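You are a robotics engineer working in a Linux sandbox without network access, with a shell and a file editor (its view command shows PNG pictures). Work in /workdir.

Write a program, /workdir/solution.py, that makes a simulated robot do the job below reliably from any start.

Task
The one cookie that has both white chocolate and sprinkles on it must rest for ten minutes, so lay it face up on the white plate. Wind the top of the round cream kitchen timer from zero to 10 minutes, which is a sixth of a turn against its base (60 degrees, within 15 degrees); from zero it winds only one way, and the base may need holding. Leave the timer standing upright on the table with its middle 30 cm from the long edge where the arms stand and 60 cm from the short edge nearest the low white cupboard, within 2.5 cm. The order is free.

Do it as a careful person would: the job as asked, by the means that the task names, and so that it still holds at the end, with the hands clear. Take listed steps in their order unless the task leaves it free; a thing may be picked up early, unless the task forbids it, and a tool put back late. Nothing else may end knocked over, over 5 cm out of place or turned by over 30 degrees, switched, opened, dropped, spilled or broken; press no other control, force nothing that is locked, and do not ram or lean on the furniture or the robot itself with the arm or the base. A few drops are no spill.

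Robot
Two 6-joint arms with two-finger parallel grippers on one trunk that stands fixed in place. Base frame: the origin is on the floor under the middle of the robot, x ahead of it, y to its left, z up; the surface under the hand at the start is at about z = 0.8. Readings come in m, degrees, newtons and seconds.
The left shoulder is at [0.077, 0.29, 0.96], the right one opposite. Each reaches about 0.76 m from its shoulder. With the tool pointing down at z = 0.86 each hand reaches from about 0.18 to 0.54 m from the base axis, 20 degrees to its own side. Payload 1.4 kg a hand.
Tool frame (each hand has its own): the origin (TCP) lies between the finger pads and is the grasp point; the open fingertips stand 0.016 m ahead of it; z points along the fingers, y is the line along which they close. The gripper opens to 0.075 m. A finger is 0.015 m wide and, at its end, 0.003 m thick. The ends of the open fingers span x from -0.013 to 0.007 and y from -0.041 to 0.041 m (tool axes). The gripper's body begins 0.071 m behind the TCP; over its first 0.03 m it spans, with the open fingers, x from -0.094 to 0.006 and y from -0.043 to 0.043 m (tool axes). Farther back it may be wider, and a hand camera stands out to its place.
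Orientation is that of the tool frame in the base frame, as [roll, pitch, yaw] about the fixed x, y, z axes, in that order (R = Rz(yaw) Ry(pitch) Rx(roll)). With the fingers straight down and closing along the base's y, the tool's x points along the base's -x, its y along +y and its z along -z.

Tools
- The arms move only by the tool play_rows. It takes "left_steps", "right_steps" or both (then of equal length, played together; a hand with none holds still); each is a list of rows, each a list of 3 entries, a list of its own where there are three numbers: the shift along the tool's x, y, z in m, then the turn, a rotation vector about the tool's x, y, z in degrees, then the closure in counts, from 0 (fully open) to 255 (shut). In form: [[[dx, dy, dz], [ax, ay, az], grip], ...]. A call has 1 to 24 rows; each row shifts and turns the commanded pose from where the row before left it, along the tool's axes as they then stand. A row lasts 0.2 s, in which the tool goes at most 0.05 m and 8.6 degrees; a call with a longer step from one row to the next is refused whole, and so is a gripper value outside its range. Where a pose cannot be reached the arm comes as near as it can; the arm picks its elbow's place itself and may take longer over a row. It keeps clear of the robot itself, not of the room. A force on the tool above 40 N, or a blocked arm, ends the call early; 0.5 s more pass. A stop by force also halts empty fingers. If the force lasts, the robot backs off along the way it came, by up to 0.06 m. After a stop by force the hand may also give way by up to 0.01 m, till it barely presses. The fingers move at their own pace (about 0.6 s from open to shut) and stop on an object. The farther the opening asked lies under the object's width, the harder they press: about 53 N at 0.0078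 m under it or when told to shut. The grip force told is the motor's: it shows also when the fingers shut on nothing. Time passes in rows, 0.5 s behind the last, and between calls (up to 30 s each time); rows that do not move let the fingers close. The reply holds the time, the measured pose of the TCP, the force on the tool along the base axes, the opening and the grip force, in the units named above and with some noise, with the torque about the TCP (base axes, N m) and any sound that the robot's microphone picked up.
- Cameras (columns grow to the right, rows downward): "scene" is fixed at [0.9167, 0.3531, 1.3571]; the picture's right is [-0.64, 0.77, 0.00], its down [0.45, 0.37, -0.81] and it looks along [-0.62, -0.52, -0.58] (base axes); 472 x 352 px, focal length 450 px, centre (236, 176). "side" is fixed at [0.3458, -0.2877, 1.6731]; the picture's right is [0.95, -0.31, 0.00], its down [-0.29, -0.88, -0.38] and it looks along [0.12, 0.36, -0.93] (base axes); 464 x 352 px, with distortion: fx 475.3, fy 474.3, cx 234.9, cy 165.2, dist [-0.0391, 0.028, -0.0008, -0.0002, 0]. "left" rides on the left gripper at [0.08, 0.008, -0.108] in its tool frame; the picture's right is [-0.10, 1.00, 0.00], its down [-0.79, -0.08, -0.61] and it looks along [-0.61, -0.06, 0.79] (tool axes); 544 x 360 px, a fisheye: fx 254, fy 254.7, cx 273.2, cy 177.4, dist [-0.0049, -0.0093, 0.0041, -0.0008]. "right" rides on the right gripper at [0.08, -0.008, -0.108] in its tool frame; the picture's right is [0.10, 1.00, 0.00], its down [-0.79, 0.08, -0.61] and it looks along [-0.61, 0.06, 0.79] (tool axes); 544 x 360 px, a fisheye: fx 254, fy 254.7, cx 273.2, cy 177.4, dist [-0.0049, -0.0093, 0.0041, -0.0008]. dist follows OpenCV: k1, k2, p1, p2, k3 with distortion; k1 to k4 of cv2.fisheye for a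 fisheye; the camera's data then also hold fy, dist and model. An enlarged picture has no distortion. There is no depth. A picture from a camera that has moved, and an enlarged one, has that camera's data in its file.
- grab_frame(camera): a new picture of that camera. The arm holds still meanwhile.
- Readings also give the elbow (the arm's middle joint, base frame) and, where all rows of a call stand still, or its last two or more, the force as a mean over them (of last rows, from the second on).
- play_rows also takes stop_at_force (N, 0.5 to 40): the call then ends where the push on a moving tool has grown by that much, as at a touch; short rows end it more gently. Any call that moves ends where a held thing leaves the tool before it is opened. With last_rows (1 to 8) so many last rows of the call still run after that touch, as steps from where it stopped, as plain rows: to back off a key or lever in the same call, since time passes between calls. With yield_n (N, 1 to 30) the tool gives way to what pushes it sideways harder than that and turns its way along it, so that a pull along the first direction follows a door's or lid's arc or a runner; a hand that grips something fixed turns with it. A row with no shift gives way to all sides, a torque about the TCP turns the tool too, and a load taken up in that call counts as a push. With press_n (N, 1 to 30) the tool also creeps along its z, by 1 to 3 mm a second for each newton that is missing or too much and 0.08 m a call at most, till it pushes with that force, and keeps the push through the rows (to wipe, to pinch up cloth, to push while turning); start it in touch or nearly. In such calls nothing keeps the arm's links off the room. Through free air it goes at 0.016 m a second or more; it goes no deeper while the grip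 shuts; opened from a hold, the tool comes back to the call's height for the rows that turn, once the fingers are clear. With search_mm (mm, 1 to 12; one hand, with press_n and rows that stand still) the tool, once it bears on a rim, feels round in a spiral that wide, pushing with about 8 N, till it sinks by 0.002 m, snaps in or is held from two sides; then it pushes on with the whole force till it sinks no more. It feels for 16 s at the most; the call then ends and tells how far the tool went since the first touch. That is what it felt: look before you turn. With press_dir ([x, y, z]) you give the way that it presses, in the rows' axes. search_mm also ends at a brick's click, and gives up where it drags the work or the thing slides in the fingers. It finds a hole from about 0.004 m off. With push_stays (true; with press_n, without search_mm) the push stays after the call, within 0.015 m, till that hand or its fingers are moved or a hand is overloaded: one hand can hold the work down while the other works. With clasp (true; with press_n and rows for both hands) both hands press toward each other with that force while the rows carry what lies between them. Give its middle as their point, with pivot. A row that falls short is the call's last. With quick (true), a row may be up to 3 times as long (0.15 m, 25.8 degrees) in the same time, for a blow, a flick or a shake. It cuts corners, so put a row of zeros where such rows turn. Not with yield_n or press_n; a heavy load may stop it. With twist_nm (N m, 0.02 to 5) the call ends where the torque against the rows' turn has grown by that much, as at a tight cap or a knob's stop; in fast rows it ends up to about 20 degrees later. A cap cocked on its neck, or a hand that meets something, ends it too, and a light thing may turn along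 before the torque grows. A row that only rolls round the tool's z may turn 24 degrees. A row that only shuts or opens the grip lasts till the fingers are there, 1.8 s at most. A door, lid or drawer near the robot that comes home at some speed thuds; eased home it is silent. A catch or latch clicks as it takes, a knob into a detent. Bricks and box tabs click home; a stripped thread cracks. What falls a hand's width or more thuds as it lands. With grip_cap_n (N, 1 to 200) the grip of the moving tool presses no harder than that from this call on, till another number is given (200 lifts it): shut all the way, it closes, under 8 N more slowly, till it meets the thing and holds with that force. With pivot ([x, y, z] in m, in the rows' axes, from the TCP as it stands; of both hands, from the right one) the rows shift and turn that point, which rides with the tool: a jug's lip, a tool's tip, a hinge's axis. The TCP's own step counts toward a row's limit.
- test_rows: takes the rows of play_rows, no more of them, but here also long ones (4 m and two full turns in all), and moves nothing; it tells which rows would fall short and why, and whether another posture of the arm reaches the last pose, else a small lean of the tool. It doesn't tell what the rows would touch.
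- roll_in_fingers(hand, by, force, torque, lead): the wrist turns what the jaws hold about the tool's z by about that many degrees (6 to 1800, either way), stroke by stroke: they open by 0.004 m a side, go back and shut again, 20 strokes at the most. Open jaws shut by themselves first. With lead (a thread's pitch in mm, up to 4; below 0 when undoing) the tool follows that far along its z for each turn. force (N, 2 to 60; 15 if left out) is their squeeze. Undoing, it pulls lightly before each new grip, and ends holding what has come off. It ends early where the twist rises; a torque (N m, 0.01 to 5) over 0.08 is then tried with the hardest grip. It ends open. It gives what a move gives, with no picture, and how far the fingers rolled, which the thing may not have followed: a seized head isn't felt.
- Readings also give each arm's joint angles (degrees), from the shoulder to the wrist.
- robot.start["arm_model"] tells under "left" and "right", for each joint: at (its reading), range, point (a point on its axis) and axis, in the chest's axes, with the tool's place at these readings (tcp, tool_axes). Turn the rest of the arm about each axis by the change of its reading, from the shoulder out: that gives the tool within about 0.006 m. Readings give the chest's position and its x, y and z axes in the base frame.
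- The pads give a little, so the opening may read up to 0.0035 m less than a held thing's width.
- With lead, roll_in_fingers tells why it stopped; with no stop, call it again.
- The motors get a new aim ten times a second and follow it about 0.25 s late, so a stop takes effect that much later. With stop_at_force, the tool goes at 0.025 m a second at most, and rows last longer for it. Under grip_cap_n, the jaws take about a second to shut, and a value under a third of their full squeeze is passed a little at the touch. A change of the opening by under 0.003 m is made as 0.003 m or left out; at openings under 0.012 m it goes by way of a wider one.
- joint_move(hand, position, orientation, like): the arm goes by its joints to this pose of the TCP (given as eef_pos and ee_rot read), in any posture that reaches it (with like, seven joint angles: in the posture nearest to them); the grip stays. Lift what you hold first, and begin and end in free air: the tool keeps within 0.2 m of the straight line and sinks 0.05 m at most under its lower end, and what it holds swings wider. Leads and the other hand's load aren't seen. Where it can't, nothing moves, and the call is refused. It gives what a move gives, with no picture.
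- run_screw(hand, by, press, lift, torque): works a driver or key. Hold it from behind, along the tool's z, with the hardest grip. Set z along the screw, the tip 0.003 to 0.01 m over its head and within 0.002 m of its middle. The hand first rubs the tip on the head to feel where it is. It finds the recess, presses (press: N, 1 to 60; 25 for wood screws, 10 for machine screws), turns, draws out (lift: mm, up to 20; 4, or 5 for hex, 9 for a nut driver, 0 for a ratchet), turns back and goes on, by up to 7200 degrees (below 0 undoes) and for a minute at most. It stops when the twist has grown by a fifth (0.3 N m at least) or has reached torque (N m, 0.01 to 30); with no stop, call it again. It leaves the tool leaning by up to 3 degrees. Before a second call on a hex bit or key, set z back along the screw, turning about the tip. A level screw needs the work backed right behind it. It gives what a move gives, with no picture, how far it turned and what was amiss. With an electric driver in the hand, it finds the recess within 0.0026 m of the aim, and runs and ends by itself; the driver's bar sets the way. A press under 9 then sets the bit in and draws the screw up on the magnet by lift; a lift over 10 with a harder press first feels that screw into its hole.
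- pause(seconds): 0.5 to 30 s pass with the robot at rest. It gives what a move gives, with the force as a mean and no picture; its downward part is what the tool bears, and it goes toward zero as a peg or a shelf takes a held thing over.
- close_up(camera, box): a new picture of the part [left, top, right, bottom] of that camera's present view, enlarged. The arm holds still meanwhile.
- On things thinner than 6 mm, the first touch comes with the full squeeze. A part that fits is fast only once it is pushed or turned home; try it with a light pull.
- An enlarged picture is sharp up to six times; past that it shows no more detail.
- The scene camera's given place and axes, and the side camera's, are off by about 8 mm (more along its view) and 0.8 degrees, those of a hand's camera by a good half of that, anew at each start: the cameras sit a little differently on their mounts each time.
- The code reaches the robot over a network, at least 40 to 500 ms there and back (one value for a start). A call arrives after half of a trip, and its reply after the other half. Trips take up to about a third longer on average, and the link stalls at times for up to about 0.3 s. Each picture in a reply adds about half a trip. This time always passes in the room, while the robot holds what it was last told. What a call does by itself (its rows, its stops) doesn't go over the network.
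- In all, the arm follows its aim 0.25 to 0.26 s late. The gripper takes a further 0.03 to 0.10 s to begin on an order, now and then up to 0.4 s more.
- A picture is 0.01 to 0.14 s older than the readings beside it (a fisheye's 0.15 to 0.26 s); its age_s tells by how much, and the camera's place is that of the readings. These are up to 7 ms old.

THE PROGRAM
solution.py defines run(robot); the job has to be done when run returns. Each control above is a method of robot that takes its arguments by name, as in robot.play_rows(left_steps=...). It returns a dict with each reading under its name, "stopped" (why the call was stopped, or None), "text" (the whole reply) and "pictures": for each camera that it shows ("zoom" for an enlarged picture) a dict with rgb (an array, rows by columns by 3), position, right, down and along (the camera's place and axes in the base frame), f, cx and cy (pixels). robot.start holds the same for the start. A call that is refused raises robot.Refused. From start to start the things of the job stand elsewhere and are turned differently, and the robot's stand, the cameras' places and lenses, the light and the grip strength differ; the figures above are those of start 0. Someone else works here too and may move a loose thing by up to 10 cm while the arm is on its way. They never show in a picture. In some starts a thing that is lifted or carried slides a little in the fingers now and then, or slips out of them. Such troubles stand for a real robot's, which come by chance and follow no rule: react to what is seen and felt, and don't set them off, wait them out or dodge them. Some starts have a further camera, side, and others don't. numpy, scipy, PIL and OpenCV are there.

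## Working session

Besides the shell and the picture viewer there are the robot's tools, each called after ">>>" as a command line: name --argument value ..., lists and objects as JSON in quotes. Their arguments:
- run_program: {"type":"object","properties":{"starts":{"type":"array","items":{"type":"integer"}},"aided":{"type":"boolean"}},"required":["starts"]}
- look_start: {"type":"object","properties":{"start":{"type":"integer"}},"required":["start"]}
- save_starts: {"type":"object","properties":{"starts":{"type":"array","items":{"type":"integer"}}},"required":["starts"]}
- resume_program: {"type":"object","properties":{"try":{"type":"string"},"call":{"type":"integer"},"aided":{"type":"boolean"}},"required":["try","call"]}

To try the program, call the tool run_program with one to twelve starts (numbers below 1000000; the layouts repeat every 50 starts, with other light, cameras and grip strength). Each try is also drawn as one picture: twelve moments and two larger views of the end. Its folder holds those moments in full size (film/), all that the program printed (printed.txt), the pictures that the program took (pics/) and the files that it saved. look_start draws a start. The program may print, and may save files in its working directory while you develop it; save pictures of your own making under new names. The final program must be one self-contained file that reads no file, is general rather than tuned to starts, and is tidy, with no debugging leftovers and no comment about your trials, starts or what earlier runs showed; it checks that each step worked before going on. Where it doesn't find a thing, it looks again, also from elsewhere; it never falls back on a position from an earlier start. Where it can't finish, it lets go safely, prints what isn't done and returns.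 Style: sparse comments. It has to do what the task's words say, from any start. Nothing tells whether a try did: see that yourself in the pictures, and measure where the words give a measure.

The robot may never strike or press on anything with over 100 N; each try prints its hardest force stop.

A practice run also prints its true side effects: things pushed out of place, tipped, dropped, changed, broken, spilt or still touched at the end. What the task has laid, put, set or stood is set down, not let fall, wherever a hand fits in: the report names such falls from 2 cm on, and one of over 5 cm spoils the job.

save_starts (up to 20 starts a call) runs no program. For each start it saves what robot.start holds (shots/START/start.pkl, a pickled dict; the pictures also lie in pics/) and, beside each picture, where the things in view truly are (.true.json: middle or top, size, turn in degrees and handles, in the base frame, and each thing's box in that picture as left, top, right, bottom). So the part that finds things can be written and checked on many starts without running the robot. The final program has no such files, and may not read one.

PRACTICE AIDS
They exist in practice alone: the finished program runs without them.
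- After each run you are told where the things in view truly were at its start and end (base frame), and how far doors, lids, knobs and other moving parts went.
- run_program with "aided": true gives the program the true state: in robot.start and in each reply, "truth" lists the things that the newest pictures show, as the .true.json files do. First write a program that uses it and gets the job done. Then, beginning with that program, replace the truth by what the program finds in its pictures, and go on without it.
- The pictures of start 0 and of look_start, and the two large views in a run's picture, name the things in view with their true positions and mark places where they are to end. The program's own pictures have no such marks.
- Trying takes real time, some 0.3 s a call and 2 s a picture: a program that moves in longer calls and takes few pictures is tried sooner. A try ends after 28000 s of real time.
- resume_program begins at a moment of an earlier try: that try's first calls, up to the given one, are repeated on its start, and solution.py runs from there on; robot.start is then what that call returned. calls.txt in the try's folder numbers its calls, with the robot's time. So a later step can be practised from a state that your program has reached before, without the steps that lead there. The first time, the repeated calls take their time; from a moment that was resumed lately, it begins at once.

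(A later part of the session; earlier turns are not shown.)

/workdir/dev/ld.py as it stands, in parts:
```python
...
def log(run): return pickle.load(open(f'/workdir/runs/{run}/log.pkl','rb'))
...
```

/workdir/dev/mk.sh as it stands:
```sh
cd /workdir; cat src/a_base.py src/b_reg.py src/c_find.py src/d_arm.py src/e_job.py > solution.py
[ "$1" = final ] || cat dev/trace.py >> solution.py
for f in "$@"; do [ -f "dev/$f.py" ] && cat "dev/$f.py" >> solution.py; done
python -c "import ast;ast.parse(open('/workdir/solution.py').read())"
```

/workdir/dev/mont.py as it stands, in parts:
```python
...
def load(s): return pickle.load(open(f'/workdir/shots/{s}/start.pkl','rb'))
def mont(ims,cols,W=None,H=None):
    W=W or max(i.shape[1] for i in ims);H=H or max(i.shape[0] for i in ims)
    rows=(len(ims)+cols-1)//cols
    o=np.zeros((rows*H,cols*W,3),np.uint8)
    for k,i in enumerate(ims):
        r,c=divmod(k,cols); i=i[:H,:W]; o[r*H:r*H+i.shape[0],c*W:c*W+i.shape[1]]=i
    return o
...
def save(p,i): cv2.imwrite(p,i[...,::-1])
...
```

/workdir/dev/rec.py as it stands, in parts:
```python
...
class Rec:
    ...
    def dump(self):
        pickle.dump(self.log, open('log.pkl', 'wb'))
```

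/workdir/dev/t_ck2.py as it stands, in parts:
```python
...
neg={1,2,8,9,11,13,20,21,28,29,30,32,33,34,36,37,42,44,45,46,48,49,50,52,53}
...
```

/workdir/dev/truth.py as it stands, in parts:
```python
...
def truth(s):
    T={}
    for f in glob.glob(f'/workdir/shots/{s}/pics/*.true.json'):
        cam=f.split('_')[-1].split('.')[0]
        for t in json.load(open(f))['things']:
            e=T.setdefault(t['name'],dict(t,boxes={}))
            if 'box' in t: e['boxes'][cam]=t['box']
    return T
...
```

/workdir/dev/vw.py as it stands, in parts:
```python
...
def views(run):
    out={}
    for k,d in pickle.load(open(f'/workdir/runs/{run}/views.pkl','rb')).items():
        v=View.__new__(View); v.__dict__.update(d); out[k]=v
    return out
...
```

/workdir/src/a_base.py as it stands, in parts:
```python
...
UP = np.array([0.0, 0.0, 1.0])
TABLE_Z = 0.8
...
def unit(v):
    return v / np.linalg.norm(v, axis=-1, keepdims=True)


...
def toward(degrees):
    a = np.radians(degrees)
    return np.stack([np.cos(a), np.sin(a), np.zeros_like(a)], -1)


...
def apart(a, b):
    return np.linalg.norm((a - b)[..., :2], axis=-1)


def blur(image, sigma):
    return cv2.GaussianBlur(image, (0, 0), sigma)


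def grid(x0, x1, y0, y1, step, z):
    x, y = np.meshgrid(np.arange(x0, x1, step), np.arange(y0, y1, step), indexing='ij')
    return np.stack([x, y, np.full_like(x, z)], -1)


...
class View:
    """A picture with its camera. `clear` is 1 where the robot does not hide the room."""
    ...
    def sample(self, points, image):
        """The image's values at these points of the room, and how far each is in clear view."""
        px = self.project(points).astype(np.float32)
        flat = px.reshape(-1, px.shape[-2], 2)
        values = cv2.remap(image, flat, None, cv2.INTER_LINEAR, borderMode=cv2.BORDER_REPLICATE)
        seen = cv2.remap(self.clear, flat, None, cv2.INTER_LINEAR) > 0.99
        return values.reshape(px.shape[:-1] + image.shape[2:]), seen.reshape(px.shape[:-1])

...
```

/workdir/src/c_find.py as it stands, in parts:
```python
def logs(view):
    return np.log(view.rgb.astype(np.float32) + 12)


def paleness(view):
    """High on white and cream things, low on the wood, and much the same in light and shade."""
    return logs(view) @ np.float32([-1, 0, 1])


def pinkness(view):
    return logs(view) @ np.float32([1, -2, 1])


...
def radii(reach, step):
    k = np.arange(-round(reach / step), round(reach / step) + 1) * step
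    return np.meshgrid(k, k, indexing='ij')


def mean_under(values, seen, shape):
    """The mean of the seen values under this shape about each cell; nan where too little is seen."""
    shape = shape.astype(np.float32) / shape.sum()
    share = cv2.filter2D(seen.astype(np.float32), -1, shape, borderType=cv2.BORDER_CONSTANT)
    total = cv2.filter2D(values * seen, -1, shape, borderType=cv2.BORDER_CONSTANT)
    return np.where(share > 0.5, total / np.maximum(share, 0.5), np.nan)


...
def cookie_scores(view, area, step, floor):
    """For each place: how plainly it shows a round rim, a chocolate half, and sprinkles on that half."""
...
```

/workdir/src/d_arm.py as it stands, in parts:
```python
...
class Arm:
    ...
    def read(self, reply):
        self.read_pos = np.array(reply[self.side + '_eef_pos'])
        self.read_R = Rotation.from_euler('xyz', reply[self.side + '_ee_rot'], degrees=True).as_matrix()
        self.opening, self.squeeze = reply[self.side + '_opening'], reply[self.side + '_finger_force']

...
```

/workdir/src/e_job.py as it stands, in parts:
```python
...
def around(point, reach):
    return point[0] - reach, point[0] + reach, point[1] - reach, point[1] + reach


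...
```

>>> run_program --starts '[209,101,173,178,152,105,78,35,88,71,65]'

```text
start 209: the program ran to its end; ended at 136 s after 76 calls; force stops 0; side effects: none; picture: runs/066_start209/film.png
truly, at the start (base frame, m): sprinkled dipped cookie middle [0.493, -0.162, 0.804], turned -55.0 degrees; side plate middle [0.664, -0.114, 0.81], turned 78.0 degrees; dial middle [0.53, 0.126, 0.848], turned to 0.0 degrees (shut 0.0, open 355.0); kitchen timer middle [0.53, 0.126, 0.817], turned -107.0 degrees; pine work table top [0.82, 0.35, 0.8], turned -90.0 degrees; bent silver twist tie middle [0.477, -0.287, 0.801]; pen middle [0.65, -0.4, 0.805], turned -2.0 degrees; cream gift card middle [0.63, -0.325, 0.8], turned -4.0 degrees
truly, at the end (base frame, m): sprinkled dipped cookie middle [0.493, -0.162, 0.804], turned -55.0 degrees; side plate middle [0.664, -0.114, 0.81], turned 78.0 degrees; dial middle [0.53, 0.126, 0.848], turned to 0.0 degrees (shut 0.0, open 355.0); kitchen timer middle [0.53, 0.126, 0.817], turned -107.0 degrees; pine work table top [0.82, 0.35, 0.8], turned -90.0 degrees; bent silver twist tie middle [0.477, -0.287, 0.801]
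truly, parts that move: dial turns from 0 (shut) to 355 (open) degrees: 0 at the start, 0 to 0 on the way, 0 at the end

start 101: the program ran to its end; ended at 139 s after 73 calls; force stops 0; side effects: none; picture: runs/066_start101/film.png
truly, at the start (base frame, m): sprinkled dipped cookie middle [0.372, -0.178, 0.804], turned 147.0 degrees; side plate middle [0.624, -0.167, 0.81], turned 115.0 degrees; dial middle [0.533, 0.002, 0.848], turned to 0.0 degrees (shut 0.0, open 355.0); kitchen timer middle [0.533, 0.002, 0.817], turned -66.0 degrees; pine work table top [0.77, 0.3, 0.8], turned -90.0 degrees; bent silver twist tie middle [0.427, -0.337, 0.801]; gold twist tie middle [0.58, -0.286, 0.801]; pink twist tie middle [0.58, -0.307, 0.801]; small steel spoon middle [0.656, 0.174, 0.805], turned -102.0 degrees; small glass bowl of sprinkles middle [0.613, 0.327, 0.815], turned -90.0 degrees; cream gift card middle [0.58, -0.375, 0.8], turned -4.0 degrees; near right dipped cookie middle [0.665, 0.26, 0.804], turned -90.0 degrees; sheet of baking paper middle [0.67, 0.294, 0.8], its own corners [[0.527, 0.373, 0.8], [0.528, 0.214, 0.8], [0.813, 0.215, 0.8], [0.812, 0.374, 0.8]], 100% lying open
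truly, at the end (base frame, m): sprinkled dipped cookie middle [0.372, -0.178, 0.804], turned 147.0 degrees; side plate middle [0.624, -0.167, 0.81], turned 115.0 degrees; dial middle [0.533, 0.002, 0.848], turned to 0.0 degrees (shut 0.0, open 355.0); kitchen timer middle [0.533, 0.002, 0.817], turned -66.0 degrees; pine work table top [0.77, 0.3, 0.8], turned -90.0 degrees; bent silver twist tie middle [0.427, -0.337, 0.801]; cream gift card middle [0.58, -0.375, 0.8], turned -4.0 degrees; pink twist tie middle [0.58, -0.307, 0.801]; gold twist tie middle [0.58, -0.286, 0.801]; pen middle [0.6, -0.45, 0.805], turned -2.0 degrees; stirring spoon middle [0.525, 0.63, 0.807], turned -82.0 degrees; small glass bowl of sprinkles middle [0.613, 0.327, 0.815], turned -90.0 degrees
truly, parts that move: dial turns from 0 (shut) to 355 (open) degrees: 0 at the start, 0 to 0 on the way, 0 at the end

start 173: the program ran to its end; ended at 138 s after 73 calls; force stops 0; side effects: none; picture: runs/066_start173/film.png
truly, at the start (base frame, m): sprinkled dipped cookie middle [0.495, -0.137, 0.804], turned 52.0 degrees; side plate middle [0.653, -0.106, 0.81], turned -96.0 degrees; dial middle [0.493, 0.106, 0.848], turned to 0.0 degrees (shut 0.0, open 355.0); kitchen timer middle [0.493, 0.106, 0.817], turned -76.0 degrees; pine work table top [0.77, 0.35, 0.8], turned -90.0 degrees; bent silver twist tie middle [0.427, -0.287, 0.801]; pen middle [0.6, -0.4, 0.805], turned -2.0 degrees; cream gift card middle [0.58, -0.325, 0.8], turned -4.0 degrees; small steel spoon middle [0.656, 0.224, 0.805], turned -102.0 degrees; small glass bowl of sprinkles middle [0.613, 0.377, 0.815], turned -90.0 degrees; pink twist tie middle [0.58, -0.257, 0.801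]; gold twist tie middle [0.58, -0.236, 0.801]; near right dipped cookie middle [0.665, 0.31, 0.804], turned -90.0 degrees
truly, at the end (base frame, m): sprinkled dipped cookie middle [0.495, -0.137, 0.804], turned 52.0 degrees; side plate middle [0.653, -0.106, 0.81], turned -96.0 degrees; dial middle [0.493, 0.106, 0.848], turned to 0.0 degrees (shut 0.0, open 355.0); kitchen timer middle [0.493, 0.106, 0.817], turned -76.0 degrees; pine work table top [0.77, 0.35, 0.8], turned -90.0 degrees; bent silver twist tie middle [0.427, -0.287, 0.801]; cream gift card middle [0.58, -0.325, 0.8], turned -4.0 degrees; pen middle [0.6, -0.4, 0.805], turned -2.0 degrees; pink twist tie middle [0.58, -0.257, 0.801]; gold twist tie middle [0.58, -0.236, 0.801]; small glass bowl of sprinkles middle [0.613, 0.377, 0.815], turned -90.0 degrees
truly, parts that move: dial turns from 0 (shut) to 355 (open) degrees: 0 at the start, 0 to 0 on the way, 0 at the end

start 178: the program ran to its end; ended at 128 s after 74 calls; force stops 0; side effects: none; picture: runs/066_start178/film.png
truly, at the start (base frame, m): sprinkled dipped cookie middle [0.403, 0.0, 0.804], turned -17.0 degrees; side plate middle [0.632, -0.102, 0.81], turned -79.0 degrees; dial middle [0.486, -0.016, 0.848], turned to 0.0 degrees (shut 0.0, open 355.0); kitchen timer middle [0.486, -0.016, 0.817], turned 174.0 degrees; pine work table top [0.77, 0.35, 0.8], turned -90.0 degrees; bent silver twist tie middle [0.427, -0.287, 0.801]; gold twist tie middle [0.58, -0.236, 0.801]; small steel spoon middle [0.656, 0.224, 0.805], turned -102.0 degrees; pink twist tie middle [0.58, -0.256, 0.801]; small glass bowl of sprinkles middle [0.613, 0.377, 0.815], turned -90.0 degrees; near right dipped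 cookie middle [0.665, 0.31, 0.804], turned -90.0 degrees
truly, at the end (base frame, m): sprinkled dipped cookie middle [0.403, 0.0, 0.804], turned -17.0 degrees; side plate middle [0.632, -0.102, 0.81], turned -79.0 degrees; dial middle [0.486, -0.016, 0.848], turned to 0.0 degrees (shut 0.0, open 355.0); kitchen timer middle [0.486, -0.016, 0.817], turned 174.0 degrees; pine work table top [0.77, 0.35, 0.8], turned -90.0 degrees; bent silver twist tie middle [0.427, -0.287, 0.801]; cream gift card middle [0.58, -0.325, 0.8], turned -4.0 degrees; small glass bowl of sprinkles middle [0.613, 0.377, 0.815], turned -90.0 degrees; pen middle [0.6, -0.4, 0.805], turned -2.0 degrees; pink twist tie middle [0.58, -0.256, 0.801]; gold twist tie middle [0.58, -0.236, 0.801]; stirring spoon middle [0.525, 0.68, 0.807], turned -82.0 degrees
truly, parts that move: dial turns from 0 (shut) to 355 (open) degrees: 0 at the start, 0 to 0 on the way, 0 at the end

start 152: the program ran to its end; ended at 135 s after 75 calls; force stops 0; side effects: none; picture: runs/066_start152/film.png
truly, at the start (base frame, m): sprinkled dipped cookie middle [0.415, 0.009, 0.804], turned 77.0 degrees; side plate middle [0.487, -0.178, 0.81], turned 167.0 degrees; dial middle [0.566, 0.016, 0.848], turned to 0.0 degrees (shut 0.0, open 355.0); kitchen timer middle [0.566, 0.016, 0.817], turned 98.0 degrees; pine work table top [0.72, 0.3, 0.8], turned -90.0 degrees; bent silver twist tie middle [0.377, -0.337, 0.801]; gold twist tie middle [0.53, -0.286, 0.801]; pink twist tie middle [0.53, -0.306, 0.801]; small steel spoon middle [0.606, 0.174, 0.805], turned -102.0 degrees; small glass bowl of sprinkles middle [0.563, 0.327, 0.815], turned -90.0 degrees; cream gift card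 middle [0.53, -0.375, 0.8], turned -4.0 degrees; near right dipped cookie middle [0.615, 0.26, 0.804], turned -90.0 degrees
truly, at the end (base frame, m): sprinkled dipped cookie middle [0.415, 0.009, 0.804], turned 77.0 degrees; side plate middle [0.487, -0.178, 0.81], turned 167.0 degrees; dial middle [0.566, 0.016, 0.848], turned to 0.0 degrees (shut 0.0, open 355.0); kitchen timer middle [0.566, 0.016, 0.817], turned 98.0 degrees; pine work table top [0.72, 0.3, 0.8], turned -90.0 degrees; bent silver twist tie middle [0.377, -0.337, 0.801]; cream gift card middle [0.53, -0.375, 0.8], turned -4.0 degrees; pink twist tie middle [0.53, -0.306, 0.801]; gold twist tie middle [0.53, -0.286, 0.801]; pen middle [0.55, -0.45, 0.805], turned -2.0 degrees; stirring spoon middle [0.475, 0.63, 0.807], turned -82.0 degrees; small glass bowl of sprinkles middle [0.563, 0.327, 0.815], turned -90.0 degrees
truly, parts that move: dial turns from 0 (shut) to 355 (open) degrees: 0 at the start, 0 to 0 on the way, 0 at the end

start 105: the program ran to its end; ended at 150 s after 74 calls; force stops 0; side effects: none; picture: runs/066_start105/film.png
truly, at the start (base frame, m): sprinkled dipped cookie middle [0.506, -0.206, 0.804], turned 90.0 degrees; side plate middle [0.68, -0.14, 0.81], turned -90.0 degrees; dial middle [0.679, 0.004, 0.848], turned to 0.0 degrees (shut 0.0, open 355.0); kitchen timer middle [0.679, 0.004, 0.817], turned -113.0 degrees; pine work table top [0.82, 0.35, 0.8], turned -90.0 degrees; bent silver twist tie middle [0.477, -0.287, 0.801]; pen middle [0.65, -0.4, 0.805], turned -2.0 degrees; cream gift card middle [0.63, -0.325, 0.8], turned -4.0 degrees
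truly, at the end (base frame, m): sprinkled dipped cookie middle [0.506, -0.206, 0.804], turned 90.0 degrees; side plate middle [0.68, -0.14, 0.81], turned -90.0 degrees; dial middle [0.679, 0.004, 0.848], turned to 0.0 degrees (shut 0.0, open 355.0); kitchen timer middle [0.679, 0.004, 0.817], turned -113.0 degrees; pine work table top [0.82, 0.35, 0.8], turned -90.0 degrees; bent silver twist tie middle [0.477, -0.287, 0.801]
truly, parts that move: dial turns from 0 (shut) to 355 (open) degrees: 0 at the start, 0 to 0 on the way, 0 at the end

start 78: the program ran to its end; ended at 139 s after 72 calls; force stops 0; side effects: none; picture: runs/066_start78/film.png
truly, at the start (base frame, m): sprinkled dipped cookie middle [0.403, 0.0, 0.804], turned -17.0 degrees; side plate middle [0.632, -0.102, 0.81], turned -79.0 degrees; dial middle [0.486, -0.016, 0.848], turned to 0.0 degrees (shut 0.0, open 355.0); kitchen timer middle [0.486, -0.016, 0.817], turned 174.0 degrees; pine work table top [0.77, 0.35, 0.8], turned -90.0 degrees; bent silver twist tie middle [0.427, -0.287, 0.801]; gold twist tie middle [0.58, -0.236, 0.801]; small steel spoon middle [0.656, 0.224, 0.805], turned -102.0 degrees; pink twist tie middle [0.58, -0.257, 0.801]; small glass bowl of sprinkles middle [0.613, 0.377, 0.815], turned -90.0 degrees; near right dipped cookie middle [0.665, 0.31, 0.804], turned -90.0 degrees
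truly, at the end (base frame, m): sprinkled dipped cookie middle [0.403, 0.0, 0.804], turned -17.0 degrees; side plate middle [0.632, -0.102, 0.81], turned -79.0 degrees; dial middle [0.486, -0.016, 0.848], turned to 0.0 degrees (shut 0.0, open 355.0); kitchen timer middle [0.486, -0.016, 0.817], turned 174.0 degrees; pine work table top [0.77, 0.35, 0.8], turned -90.0 degrees; bent silver twist tie middle [0.427, -0.287, 0.801]; cream gift card middle [0.58, -0.325, 0.8], turned -4.0 degrees; pen middle [0.6, -0.4, 0.805], turned -2.0 degrees; small glass bowl of sprinkles middle [0.613, 0.377, 0.815], turned -90.0 degrees; pink twist tie middle [0.58, -0.257, 0.801]; gold twist tie middle [0.58, -0.236, 0.801]
truly, parts that move: dial turns from 0 (shut) to 355 (open) degrees: 0 at the start, 0 to 0 on the way, 0 at the end

start 35: the program ran to its end; ended at 123 s after 73 calls; force stops 0; side effects: none; picture: runs/066_start35/film.png
truly, at the start (base frame, m): sprinkled dipped cookie middle [0.396, -0.161, 0.804], turned 112.0 degrees; side plate middle [0.557, -0.13, 0.81], turned 75.0 degrees; dial middle [0.436, 0.063, 0.848], turned to 0.0 degrees (shut 0.0, open 355.0); kitchen timer middle [0.436, 0.063, 0.817], turned 157.0 degrees; pine work table top [0.72, 0.3, 0.8], turned -90.0 degrees; bent silver twist tie middle [0.377, -0.337, 0.801]; gold twist tie middle [0.53, -0.286, 0.801]; pink twist tie middle [0.53, -0.307, 0.801]; cream gift card middle [0.53, -0.375, 0.8], turned -4.0 degrees; small steel spoon middle [0.606, 0.174, 0.805], turned -102.0 degrees; pen middle [0.55, -0.45, 0.805], turned -2.0 degrees; small glass bowl of sprinkles middle [0.563, 0.327, 0.815], turned -90.0 degrees; near right dipped cookie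 middle [0.615, 0.26, 0.804], turned -90.0 degrees; sheet of baking paper middle [0.62, 0.294, 0.8], its own corners [[0.477, 0.373, 0.8], [0.478, 0.214, 0.8], [0.763, 0.215, 0.8], [0.762, 0.374, 0.8]], 100% lying open; far right dipped cookie middle [0.68, 0.251, 0.804], turned -90.0 degrees; pink gift card middle [0.72, -0.355, 0.8], turned -86.0 degrees
truly, at the end (base frame, m): sprinkled dipped cookie middle [0.396, -0.161, 0.804], turned 112.0 degrees; side plate middle [0.557, -0.13, 0.81], turned 75.0 degrees; dial middle [0.436, 0.063, 0.848], turned to 0.0 degrees (shut 0.0, open 355.0); kitchen timer middle [0.436, 0.063, 0.817], turned 157.0 degrees; pine work table top [0.72, 0.3, 0.8], turned -90.0 degrees; bent silver twist tie middle [0.377, -0.337, 0.801]; cream gift card middle [0.53, -0.375, 0.8], turned -4.0 degrees; pink twist tie middle [0.53, -0.307, 0.801]; gold twist tie middle [0.53, -0.286, 0.801]; pen middle [0.55, -0.45, 0.805], turned -2.0 degrees; small glass bowl of sprinkles middle [0.563, 0.327, 0.815], turned -90.0 degrees; stirring spoon middle [0.475, 0.63, 0.807], turned -82.0 degrees; sheet of baking paper middle [0.62, 0.294, 0.8], its own corners [[0.477, 0.373, 0.8], [0.478, 0.214, 0.8], [0.763, 0.215, 0.8], [0.762, 0.374, 0.8]], 100% lying open; near right dipped cookie middle [0.615, 0.26, 0.804], turned -90.0 degrees
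truly, parts that move: dial turns from 0 (shut) to 355 (open) degrees: 0 at the start, 0 to 0 on the way, 0 at the end

start 88: the program ran to its end; ended at 161 s after 72 calls; force stops 0; side effects: none; picture: runs/066_start88/film.png
truly, at the start (base frame, m): sprinkled dipped cookie middle [0.427, -0.117, 0.804], turned -24.0 degrees; side plate middle [0.68, -0.131, 0.81], turned -10.0 degrees; dial middle [0.568, 0.06, 0.848], turned to 0.0 degrees (shut 0.0, open 355.0); kitchen timer middle [0.568, 0.06, 0.817], turned 23.0 degrees; pine work table top [0.82, 0.35, 0.8], turned -90.0 degrees; bent silver twist tie middle [0.477, -0.287, 0.801]; pen middle [0.65, -0.4, 0.805], turned -2.0 degrees; cream gift card middle [0.63, -0.325, 0.8], turned -4.0 degrees
truly, at the end (base frame, m): sprinkled dipped cookie middle [0.427, -0.117, 0.804], turned -24.0 degrees; side plate middle [0.68, -0.131, 0.81], turned -10.0 degrees; dial middle [0.568, 0.06, 0.848], turned to 0.0 degrees (shut 0.0, open 355.0); kitchen timer middle [0.568, 0.06, 0.817], turned 23.0 degrees; pine work table top [0.82, 0.35, 0.8], turned -90.0 degrees; bent silver twist tie middle [0.477, -0.287, 0.801]
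truly, parts that move: dial turns from 0 (shut) to 355 (open) degrees: 0 at the start, 0 to 0 on the way, 0 at the end

start 71: the program ran to its end; ended at 130 s after 74 calls; force stops 0; side effects: none; picture: runs/066_start71/film.png
truly, at the start (base frame, m): sprinkled dipped cookie middle [0.399, -0.014, 0.804], turned 118.0 degrees; side plate middle [0.588, -0.136, 0.81], turned -70.0 degrees; dial middle [0.525, 0.035, 0.848], turned to 0.0 degrees (shut 0.0, open 355.0); kitchen timer middle [0.525, 0.035, 0.817], turned 79.0 degrees; bent silver twist tie middle [0.427, -0.337, 0.801]; gold twist tie middle [0.58, -0.286, 0.801]; pink twist tie middle [0.58, -0.307, 0.801]; cream gift card middle [0.58, -0.375, 0.8], turned -4.0 degrees; small glass bowl of sprinkles middle [0.613, 0.327, 0.815], turned -90.0 degrees; small steel spoon middle [0.656, 0.174, 0.805], turned -102.0 degrees; near right dipped cookie middle [0.665, 0.26, 0.804], turned -90.0 degrees
truly, at the end (base frame, m): sprinkled dipped cookie middle [0.399, -0.014, 0.804], turned 118.0 degrees; side plate middle [0.588, -0.136, 0.81], turned -70.0 degrees; dial middle [0.525, 0.035, 0.848], turned to 0.0 degrees (shut 0.0, open 355.0); kitchen timer middle [0.525, 0.035, 0.817], turned 79.0 degrees; pine work table top [0.77, 0.3, 0.8], turned -90.0 degrees; bent silver twist tie middle [0.427, -0.337, 0.801]; cream gift card middle [0.58, -0.375, 0.8], turned -4.0 degrees; pink twist tie middle [0.58, -0.307, 0.801]; gold twist tie middle [0.58, -0.286, 0.801]; pen middle [0.6, -0.45, 0.805], turned -2.0 degrees; stirring spoon middle [0.525, 0.63, 0.807], turned -82.0 degrees; small glass bowl of sprinkles middle [0.613, 0.327, 0.815], turned -90.0 degrees
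truly, parts that move: dial turns from 0 (shut) to 355 (open) degrees: 0 at the start, 0 to 0 on the way, 0 at the end

start 65: the program ran to its end; ended at 130 s after 77 calls; force stops 0; side effects: none; picture: runs/066_start65/film.png
truly, at the start (base frame, m): sprinkled dipped cookie middle [0.452, 0.041, 0.804], turned 116.0 degrees; side plate middle [0.621, -0.141, 0.81], turned 87.0 degrees; dial middle [0.55, 0.033, 0.848], turned to 0.0 degrees (shut 0.0, open 355.0); kitchen timer middle [0.55, 0.033, 0.817], turned 52.0 degrees; pine work table top [0.82, 0.35, 0.8], turned -90.0 degrees; bent silver twist tie middle [0.477, -0.287, 0.801]; gold twist tie middle [0.63, -0.236, 0.801]
truly, at the end (base frame, m): sprinkled dipped cookie middle [0.452, 0.041, 0.804], turned 116.0 degrees; side plate middle [0.621, -0.141, 0.81], turned 87.0 degrees; dial middle [0.55, 0.033, 0.848], turned to 0.0 degrees (shut 0.0, open 355.0); kitchen timer middle [0.55, 0.033, 0.817], turned 52.0 degrees; pine work table top [0.82, 0.35, 0.8], turned -90.0 degrees; bent silver twist tie middle [0.477, -0.287, 0.801]
truly, parts that move: dial turns from 0 (shut) to 355 (open) degrees: 0 at the start, 0 to 0 on the way, 0 at the end
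```

```bash
cd /workdir && sh dev/mk.sh final && cat dev/ld.py && cat > dev/t_ng.py <<'EOF'
exec(open('/workdir/dev/vw.py').read())
import glob
rows=[]
for d in sorted(glob.glob('runs/06[56]_*')):
    s=int(d.split('start')[1]); g,area,out=pickle.load(open(d+'/neg.pkl','rb'))
    ck=np.array(truth(s%50)['sprinkled dipped cookie']['centre'])
    for vd,guess in out:
        v=View.__new__(View); v.__dict__.update(vd)
        if guess is None: base=v; continue
        points, rim, topping = cookie_scores(v, around(guess, 0.06), 0.001, guess[2])
        topping = cv2.dilate(topping, np.ones((9, 9)))
        near=apart(points,guess)<0.025
        sc=np.where(near&(np.nan_to_num(rim)>0.15),topping,-9)
        r=np.where(near&(topping>0.3),np.nan_to_num(rim),0)
        rows.append(dict(s=s,v=vd,guess=guess,pos=apart(guess,ck)<0.03,top=sc.max(),rim=r.max(),rel=guess-g))
pickle.dump(rows,open('dev/negrows.pkl','wb'))
for r in sorted(rows,key=lambda r:-r['top'])[:110]:
    print(r['s'],r['v']['camera'],'POS' if r['pos'] else 'neg',(r['rel'][:2]*1000).round(),'%.2f %.2f'%(r['top'],r['rim']))
print(len(rows))
EOF
python dev/t_ng.py
```

```text
import sys,pickle,json,glob,os
sys.path.insert(0,'/workdir/dev')
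from mont import *
from truth import truth
import numpy as np
np.set_printoptions(suppress=True,linewidth=200,precision=4)
def log(run): return pickle.load(open(f'/workdir/runs/{run}/log.pkl','rb'))
def true_goal(T):
    if 'pine work table' in T: return np.array(T['pine work table']['top'])-[.24,.18,0]
    for n,p in (('cream gift card',(.58,-.375)),('sheet of baking paper',(.67,.294)),('gold twist tie',(.58,-.286))):
        if n in T: return np.r_[np.array(T[n]['centre'][:2])-p+[.53,.12],.8]
101 scene neg [130. 108.] 0.61 0.26
101 right neg [126. 102.] 0.61 0.23
152 scene neg [122.  98.] 0.61 0.23
105 right neg [126. 102.] 0.61 0.21
173 scene neg [122.  96.] 0.58 0.23
105 right neg [114. 104.] 0.58 0.18
35 right neg [120. 100.] 0.58 0.20
209 right neg [132. 106.] 0.58 0.24
101 right neg [114. 104.] 0.57 0.21
152 right neg [122. 100.] 0.57 0.23
65 right neg [129. 105.] 0.57 0.22
65 scene neg [125.  99.] 0.57 0.21
35 right neg [118. 100.] 0.56 0.19
173 right neg [126. 100.] 0.55 0.23
209 right neg [122. 106.] 0.55 0.22
152 right neg [128. 100.] 0.54 0.23
209 scene neg [128. 100.] 0.54 0.22
178 scene neg [121.  99.] 0.54 0.24
71 right neg [131. 107.] 0.52 0.25
178 right neg [120.  97.] 0.52 0.26
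212 right neg [126.  98.] 0.52 0.25
212 scene neg [124.  96.] 0.51 0.25
71 right neg [127.  97.] 0.50 0.26
88 right neg [128. 102.] 0.50 0.26
65 right neg [120.  97.] 0.49 0.19
78 right neg [129. 113.] 0.49 0.25
78 right neg [135. 140.] 0.48 0.16
178 right neg [120.  97.] 0.48 0.26
88 right neg [116.  90.] 0.47 0.22
152 scene POS [ -66. -112.] 0.47 0.33
105 left neg [118. 104.] 0.46 0.17
78 right neg [120.  97.] 0.46 0.26
101 left neg [128. 102.] 0.45 0.21
178 left POS [-125. -171.] 0.45 0.32
71 scene neg [131.  99.] 0.44 0.20
152 right POS [ -70. -112.] 0.44 0.33
71 scene POS [-127. -133.] 0.44 0.34
78 left POS [-121. -163.] 0.44 0.29
178 scene POS [-125. -173.] 0.44 0.32
101 scene POS [-154. -300.] 0.43 0.33
101 right POS [-158. -302.] 0.43 0.37
178 left POS [-125. -171.] 0.43 0.35
78 scene POS [-121. -165.] 0.43 0.32
105 left neg [120. 108.] 0.43 0.17
105 right POS [ -74. -376.] 0.42 0.46
101 right POS [-156. -298.] 0.42 0.38
65 scene POS [-125. -131.] 0.42 0.22
209 right POS [ -88. -330.] 0.42 0.37
78 left POS [-151. -163.] 0.42 0.28
152 right POS [ -68. -112.] 0.42 0.35
209 left POS [ -86. -326.] 0.42 0.34
178 right POS [-127. -173.] 0.42 0.31
212 left POS [-156. -226.] 0.41 0.43
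173 scene POS [ -36. -306.] 0.41 0.32
173 left neg [120. 104.] 0.41 0.17
35 scene POS [ -84. -278.] 0.41 0.44
178 right POS [-125. -173.] 0.41 0.33
88 left POS [-154. -284.] 0.41 0.44
78 right POS [-123. -167.] 0.40 0.28
178 right POS [-155. -173.] 0.40 0.32
209 left POS [ -86. -326.] 0.40 0.39
78 right POS [-121. -167.] 0.40 0.30
71 left neg [121.  91.] 0.40 0.17
88 right POS [-154. -292.] 0.40 0.34
35 left neg [116. 114.] 0.39 0.17
209 left neg [128. 106.] 0.39 0.18
71 left POS [-131. -131.] 0.39 0.49
105 right POS [ -72. -374.] 0.39 0.44
71 right POS [-131. -133.] 0.39 0.45
209 right POS [ -88. -330.] 0.39 0.33
78 left neg [127.  99.] 0.38 0.17
152 left POS [ -68. -110.] 0.38 0.40
152 left POS [ -68. -108.] 0.38 0.37
152 left neg [116.  94.] 0.38 0.17
105 right POS [ -72. -374.] 0.38 0.47
178 left neg [121.  89.] 0.38 0.17
209 left neg [122. 110.] 0.38 0.16
35 right POS [ -86. -282.] 0.38 0.32
88 scene POS [-154. -288.] 0.38 0.44
105 scene POS [ -70. -374.] 0.38 0.44
173 left POS [ -40. -302.] 0.38 0.45
35 right POS [ -86. -282.] 0.38 0.41
88 left neg [120.  88.] 0.37 0.18
212 left neg [118.  98.] 0.37 0.16
173 left POS [ -38. -304.] 0.37 0.51
88 left neg [122. 106.] 0.37 0.17
152 left POS [ -86. -134.] 0.37 0.26
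209 scene POS [ -88. -330.] 0.37 0.36
78 left POS [-123. -165.] 0.37 0.36
71 left POS [-131. -133.] 0.37 0.38
209 right POS [ -88. -332.] 0.36 0.34
65 right POS [-127. -129.] 0.36 0.23
173 right POS [ -38. -306.] 0.36 0.32
173 left neg [122. 106.] 0.36 0.16
71 right POS [-133. -135.] 0.36 0.36
65 right POS [-127. -131.] 0.36 0.26
88 scene POS [-172. -264.] 0.35 0.37
173 right POS [ -38. -306.] 0.35 0.32
65 left neg [121. 101.] 0.35 0.19
35 left neg [135. 140.] 0.35 0.15
78 left neg [129.  99.] 0.35 0.16
88 right POS [-152. -286.] 0.34 0.35
65 left neg [119.  93.] 0.34 0.18
212 right POS [-154. -228.] 0.34 0.43
88 right POS [-154. -290.] 0.33 0.30
209 scene neg [135. 140.] 0.33 0.16
173 right POS [ -36. -306.] 0.33 0.32
65 left POS [-127. -127.] 0.32 0.25
105 left POS [ -72. -372.] 0.32 0.46
212 left neg [ 372. -106.] 0.32 0.18
359
```

```bash
cd /workdir && cat > dev/t_ng2.py <<'EOF'
exec(open('/workdir/dev/vw.py').read())
rows=pickle.load(open('dev/negrows.pkl','rb'))
def V(d):
    v=View.__new__(View); v.__dict__.update(d); return v
def tile(r):
    v=V(r['v']); im=v.sample(grid(*around(r['guess'],0.05),0.0005,TABLE_Z+0.006),v.rgb)[0][::-1,::-1]
    return lab(np.ascontiguousarray(im),'%d %s %.2f %.2f'%(r['s'],r['v']['camera'][0],r['top'],r['rim']))
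neg=sorted([r for r in rows if not r['pos']],key=lambda r:-r['top'])
pos=sorted([r for r in rows if r['pos']],key=lambda r:r['rim'])
save('view/ng.png',mont([tile(r) for r in neg[:60:3]]+[tile(r) for r in neg if r['top']>0.2 and apart(r['rel'],np.array([.122,.1,0]))>0.03][:8],7))
save('view/ps.png',mont([tile(r) for r in pos[:28]],7))
print(len(pos),len(neg))
EOF
python dev/t_ng2.py
```

```text
68 291
```

View /workdir/view/ng.png

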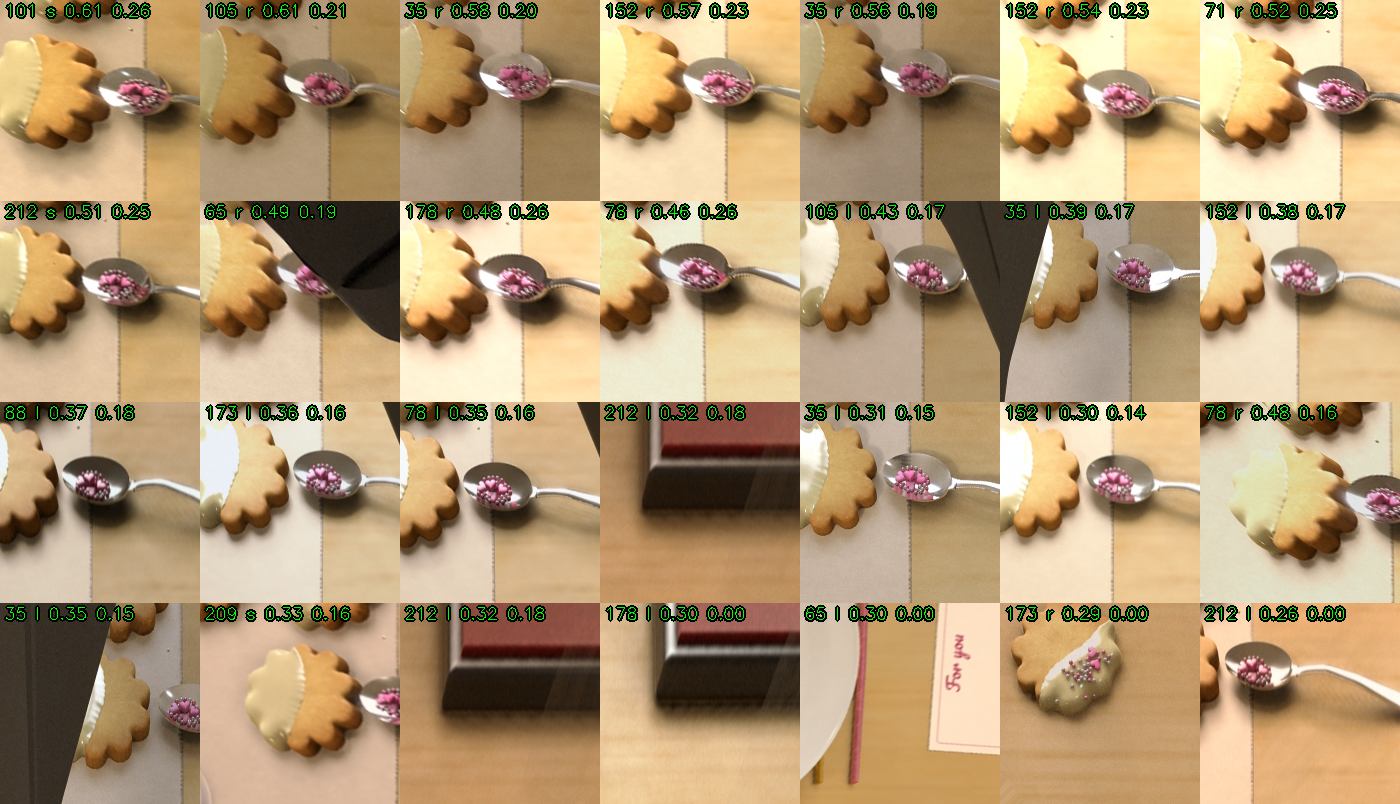

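View /workdir/view/ps.png

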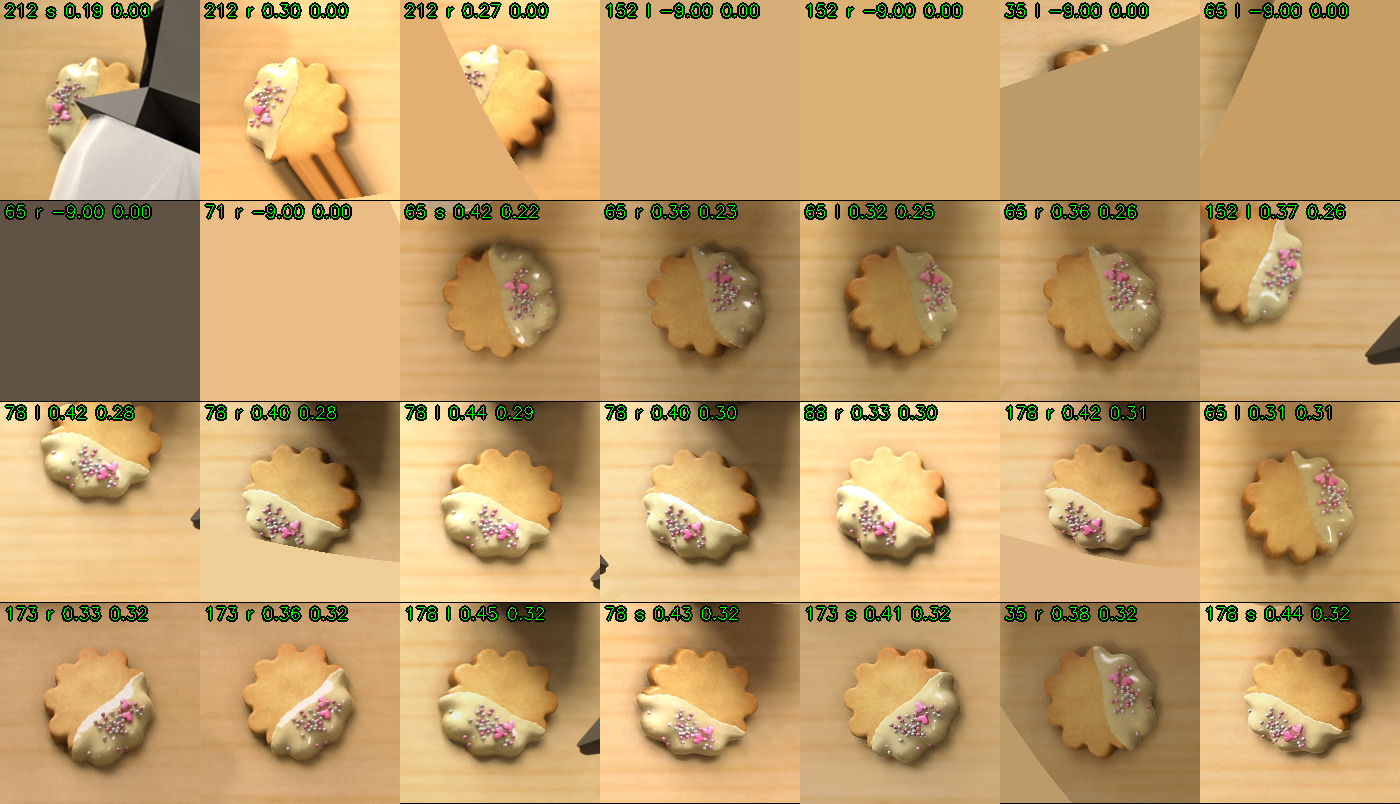

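```bash
cd /workdir && cat > dev/t_ng3.py <<'EOF'
exec(open('/workdir/dev/vw.py').read())
import re,glob
# positives from the logs of full runs
out=[]
for d in sorted(glob.glob('runs/05[3-7]_*')+glob.glob('runs/063_*')):
    run=d[5:]
    try: L=log(run); V=views(run)
    except Exception: continue
    for line in open(f'{d}/trace.txt'):
        m=re.match(r'\s*(\d+)\s+\S+\s+sight_cookie\(V(\d+), (\[.*?\]), (\S+)\)(?: -> (\[.*\]))?',line)
        if m and int(m[1])<len(L) and L[int(m[1])][0]=='close_up' and m[5]:
            k=int(m[1]); v=V[int(m[2])]; z=View(L[k][2]['pictures']['zoom'],v.camera); z.pos,z.R=v.pos,v.R@v.given_R.T@z.R
            z.clear=None
            out.append(dict(s=run,k=k,v=z.__dict__,guess=np.array(eval(m[3]))/1000,least=float(m[4]),found=np.array(eval(m[5]))/1000,pos=not(run=='063_start212')))
pickle.dump(out,open('dev/posrows.pkl','wb')); print(len(out))
import collections
print(collections.Counter((r['v']['camera']=='scene',r['least']) for r in out))
EOF
python dev/t_ng3.py; ls -la dev/*.pkl
```

```text
385
Counter({(True, 0.22): 181, (False, 0.1): 88, (False, 0.18): 62, (True, 0.3): 54})
-rw-r--r-- 1 agent agent 697619716 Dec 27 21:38 dev/negrows.pkl
-rw-r--r-- 1 agent agent 250566684 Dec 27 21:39 dev/posrows.pkl
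-rw-r--r-- 1 agent agent 343735636 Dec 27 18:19 dev/strips.pkl
```

```bash
cd /workdir && rm dev/strips.pkl && cat > dev/t_ng4.py <<'EOF'
exec(open('/workdir/dev/vw.py').read())
def V(d):
    v=View.__new__(View); v.__dict__.update(d); v.clear=np.ones(v.rgb.shape[:2],np.float32); return v
def maps(view, area, step, floor):
    points = grid(*area, step, floor + 0.002)
    colour, seen = view.sample(points, logs(view))
    colour = blur(colour, 0.0007 / step)
    slope = np.sqrt(sum((np.gradient(colour, step * 1000, axis=k) ** 2).sum(-1) for k in (0, 1)))
    edge = np.tanh(slope / 0.08)
    x, y = radii(0.05, step)
    ray = points.mean((0, 1)) - view.pos
    forward = unit(ray[:2])
    stretch = 1 + min(0.12 * np.linalg.norm(ray[:2]) / abs(ray[2]), 0.35)
    r = np.hypot((x * forward[0] + y * forward[1]) / stretch, x * forward[1] - y * forward[0])
    rim = mean_under(edge, seen, abs(r - 0.0245) < 0.003) - mean_under(edge, seen, abs(r - 0.032) < 0.003)
    pale, seen = view.sample(points + UP * 0.0055, paleness(view))
    pink, _ = view.sample(points + UP * 0.0065, pinkness(view))
    shade=view.sample(points + UP * 0.0065, logs(view)[..., 1])[0]
    specks = np.sqrt(cv2.cornerMinEigenVal(shade, 3).clip(0))
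    out = np.hypot(x, y)
    pe=np.hypot(*np.gradient(blur(pale,0.0007/step),step*1000))
    se=np.hypot(*np.gradient(blur(shade,0.0007/step),step*1000))
    def excess(values, here, there):
        return mean_under(values, seen, here) - mean_under(values, seen, there)
    M=[]
    for way in toward(np.arange(0, 360, 30)):
        ahead = x * way[0] + y * way[1]
        heap = np.hypot(x - 0.014 * way[0], y - 0.014 * way[1]) < 0.007
        bare, dipped = (out < 0.021) & (ahead < -0.002), (out < 0.022) & (ahead > 0.007) & ~heap
        beside = (abs(out - 0.037) < 0.005) & (ahead < 0)
        inner=(out<0.018)&(ahead<-0.002)
        signs = (excess(pale, dipped, bare), 1.5 * excess(pink, heap, dipped), 6 * excess(specks, heap, bare),
                 2 * excess(pale, beside, bare) + 0.16)
        sd=lambda v,m: np.sqrt((mean_under(v*v,seen,m)-mean_under(v,seen,m)**2).clip(0))
        extra=(sd(pale,bare),sd(pale,inner),sd(shade,bare),sd(shade,inner),mean_under(pe,seen,inner),mean_under(se,seen,inner),excess(shade,dipped,bare),excess(pink,dipped,bare),sd(pale,dipped),sd(shade,dipped),sd(pink,dipped))
        M.append(np.array([np.min(signs,0),*signs,*extra]))
    return points,rim,np.array(M)
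res=[]
for f in ('posrows','negrows'):
  for r in pickle.load(open(f'dev/{f}.pkl','rb')):
    if f=='negrows' and r['top']<0.2: continue
    v=V(r['v']); least=r.get('least',0.3 if r['pos'] else 0.2)
    points,rim,M=maps(v,around(r['guess'],0.06),0.001,r['guess'][2])
    top=np.nan_to_num(M[:,0],nan=-9); topping=cv2.dilate(top.max(0),np.ones((9,9)))
    rr=np.where((topping>least)&(apart(points,r['guess'])<0.025),np.nan_to_num(rim),0)
    if rr.max()<=0.15: continue
    i,j=np.unravel_index(rr.argmax(),rr.shape)
    w,a,b=np.unravel_index(top[:,i-4:i+5,j-4:j+5].argmax(),(12,9,9))
    res.append((r['s'],r.get('k'),v.camera,least,bool(r['pos']),rr.max(),M[w,:,i-4+a,j-4+b]))
pickle.dump(res,open('dev/feat.pkl','wb'))
names='top s1 s2 s3 s4 sdp sdpi sds sdsi pe se dshade dpink sdpd sdsd sdkd'.split()
for tag,sel in (('neg',lambda r:not r[4]),('pos>=.22',lambda r:r[4] and r[3]>0.2),('pos.18',lambda r:r[4] and r[3]==.18),('pos.1',lambda r:r[4] and r[3]==.1)):
    A=np.array([np.r_[r[5],r[6]] for r in res if sel(r)]); print(tag,len(A))
    for n,c in zip(['rim']+names,A.T): print('  %7s'%n,np.nanpercentile(c,[0,2,10,50,90,98,100]).round(3))
EOF
timeout 570 python dev/t_ng4.py
```

```text
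(no output)
```

```bash
cd /workdir && ls -la dev/feat.pkl; free -g; (time python dev/t_ng4.py) > /tmp/ng4.txt 2>&1; cat /tmp/ng4.txt
```

```text
               total        used        free      shared  buff/cache   available
Mem:               3           0           3           0           0           3
Swap:              0           0           0
Still running in the background as job /tmp/bash_jobs.1000/7ce4d75efa47 (pid 13256).ls: cannot access 'dev/feat.pkl': No such file or directory
```

```bash
cd /workdir && cat /tmp/ng4.txt; ps aux | grep t_ng4 | head; uptime
```

```text
agent    13447  1.7  0.0   4320   364 ?        S    22:09   0:00 grep t_ng4
 22:10:01 up 11:42,  0 users,  load average: 3.10, 2.03, 2.24
```

```bash
cd /workdir && kill -- -$(cat /tmp/bash_jobs.1000/7ce4d75efa47/pid); sleep 2; sed -i 's/M\[w,:,i-4+a,j-4+b\]))/M[w,:,i-4+a,j-4+b].copy()))/' dev/t_ng4.py && (time timeout 560 python dev/t_ng4.py) 2>&1
```

```text
real	9m20.052s
user	9m4.708s
sys	0m1.318s
```

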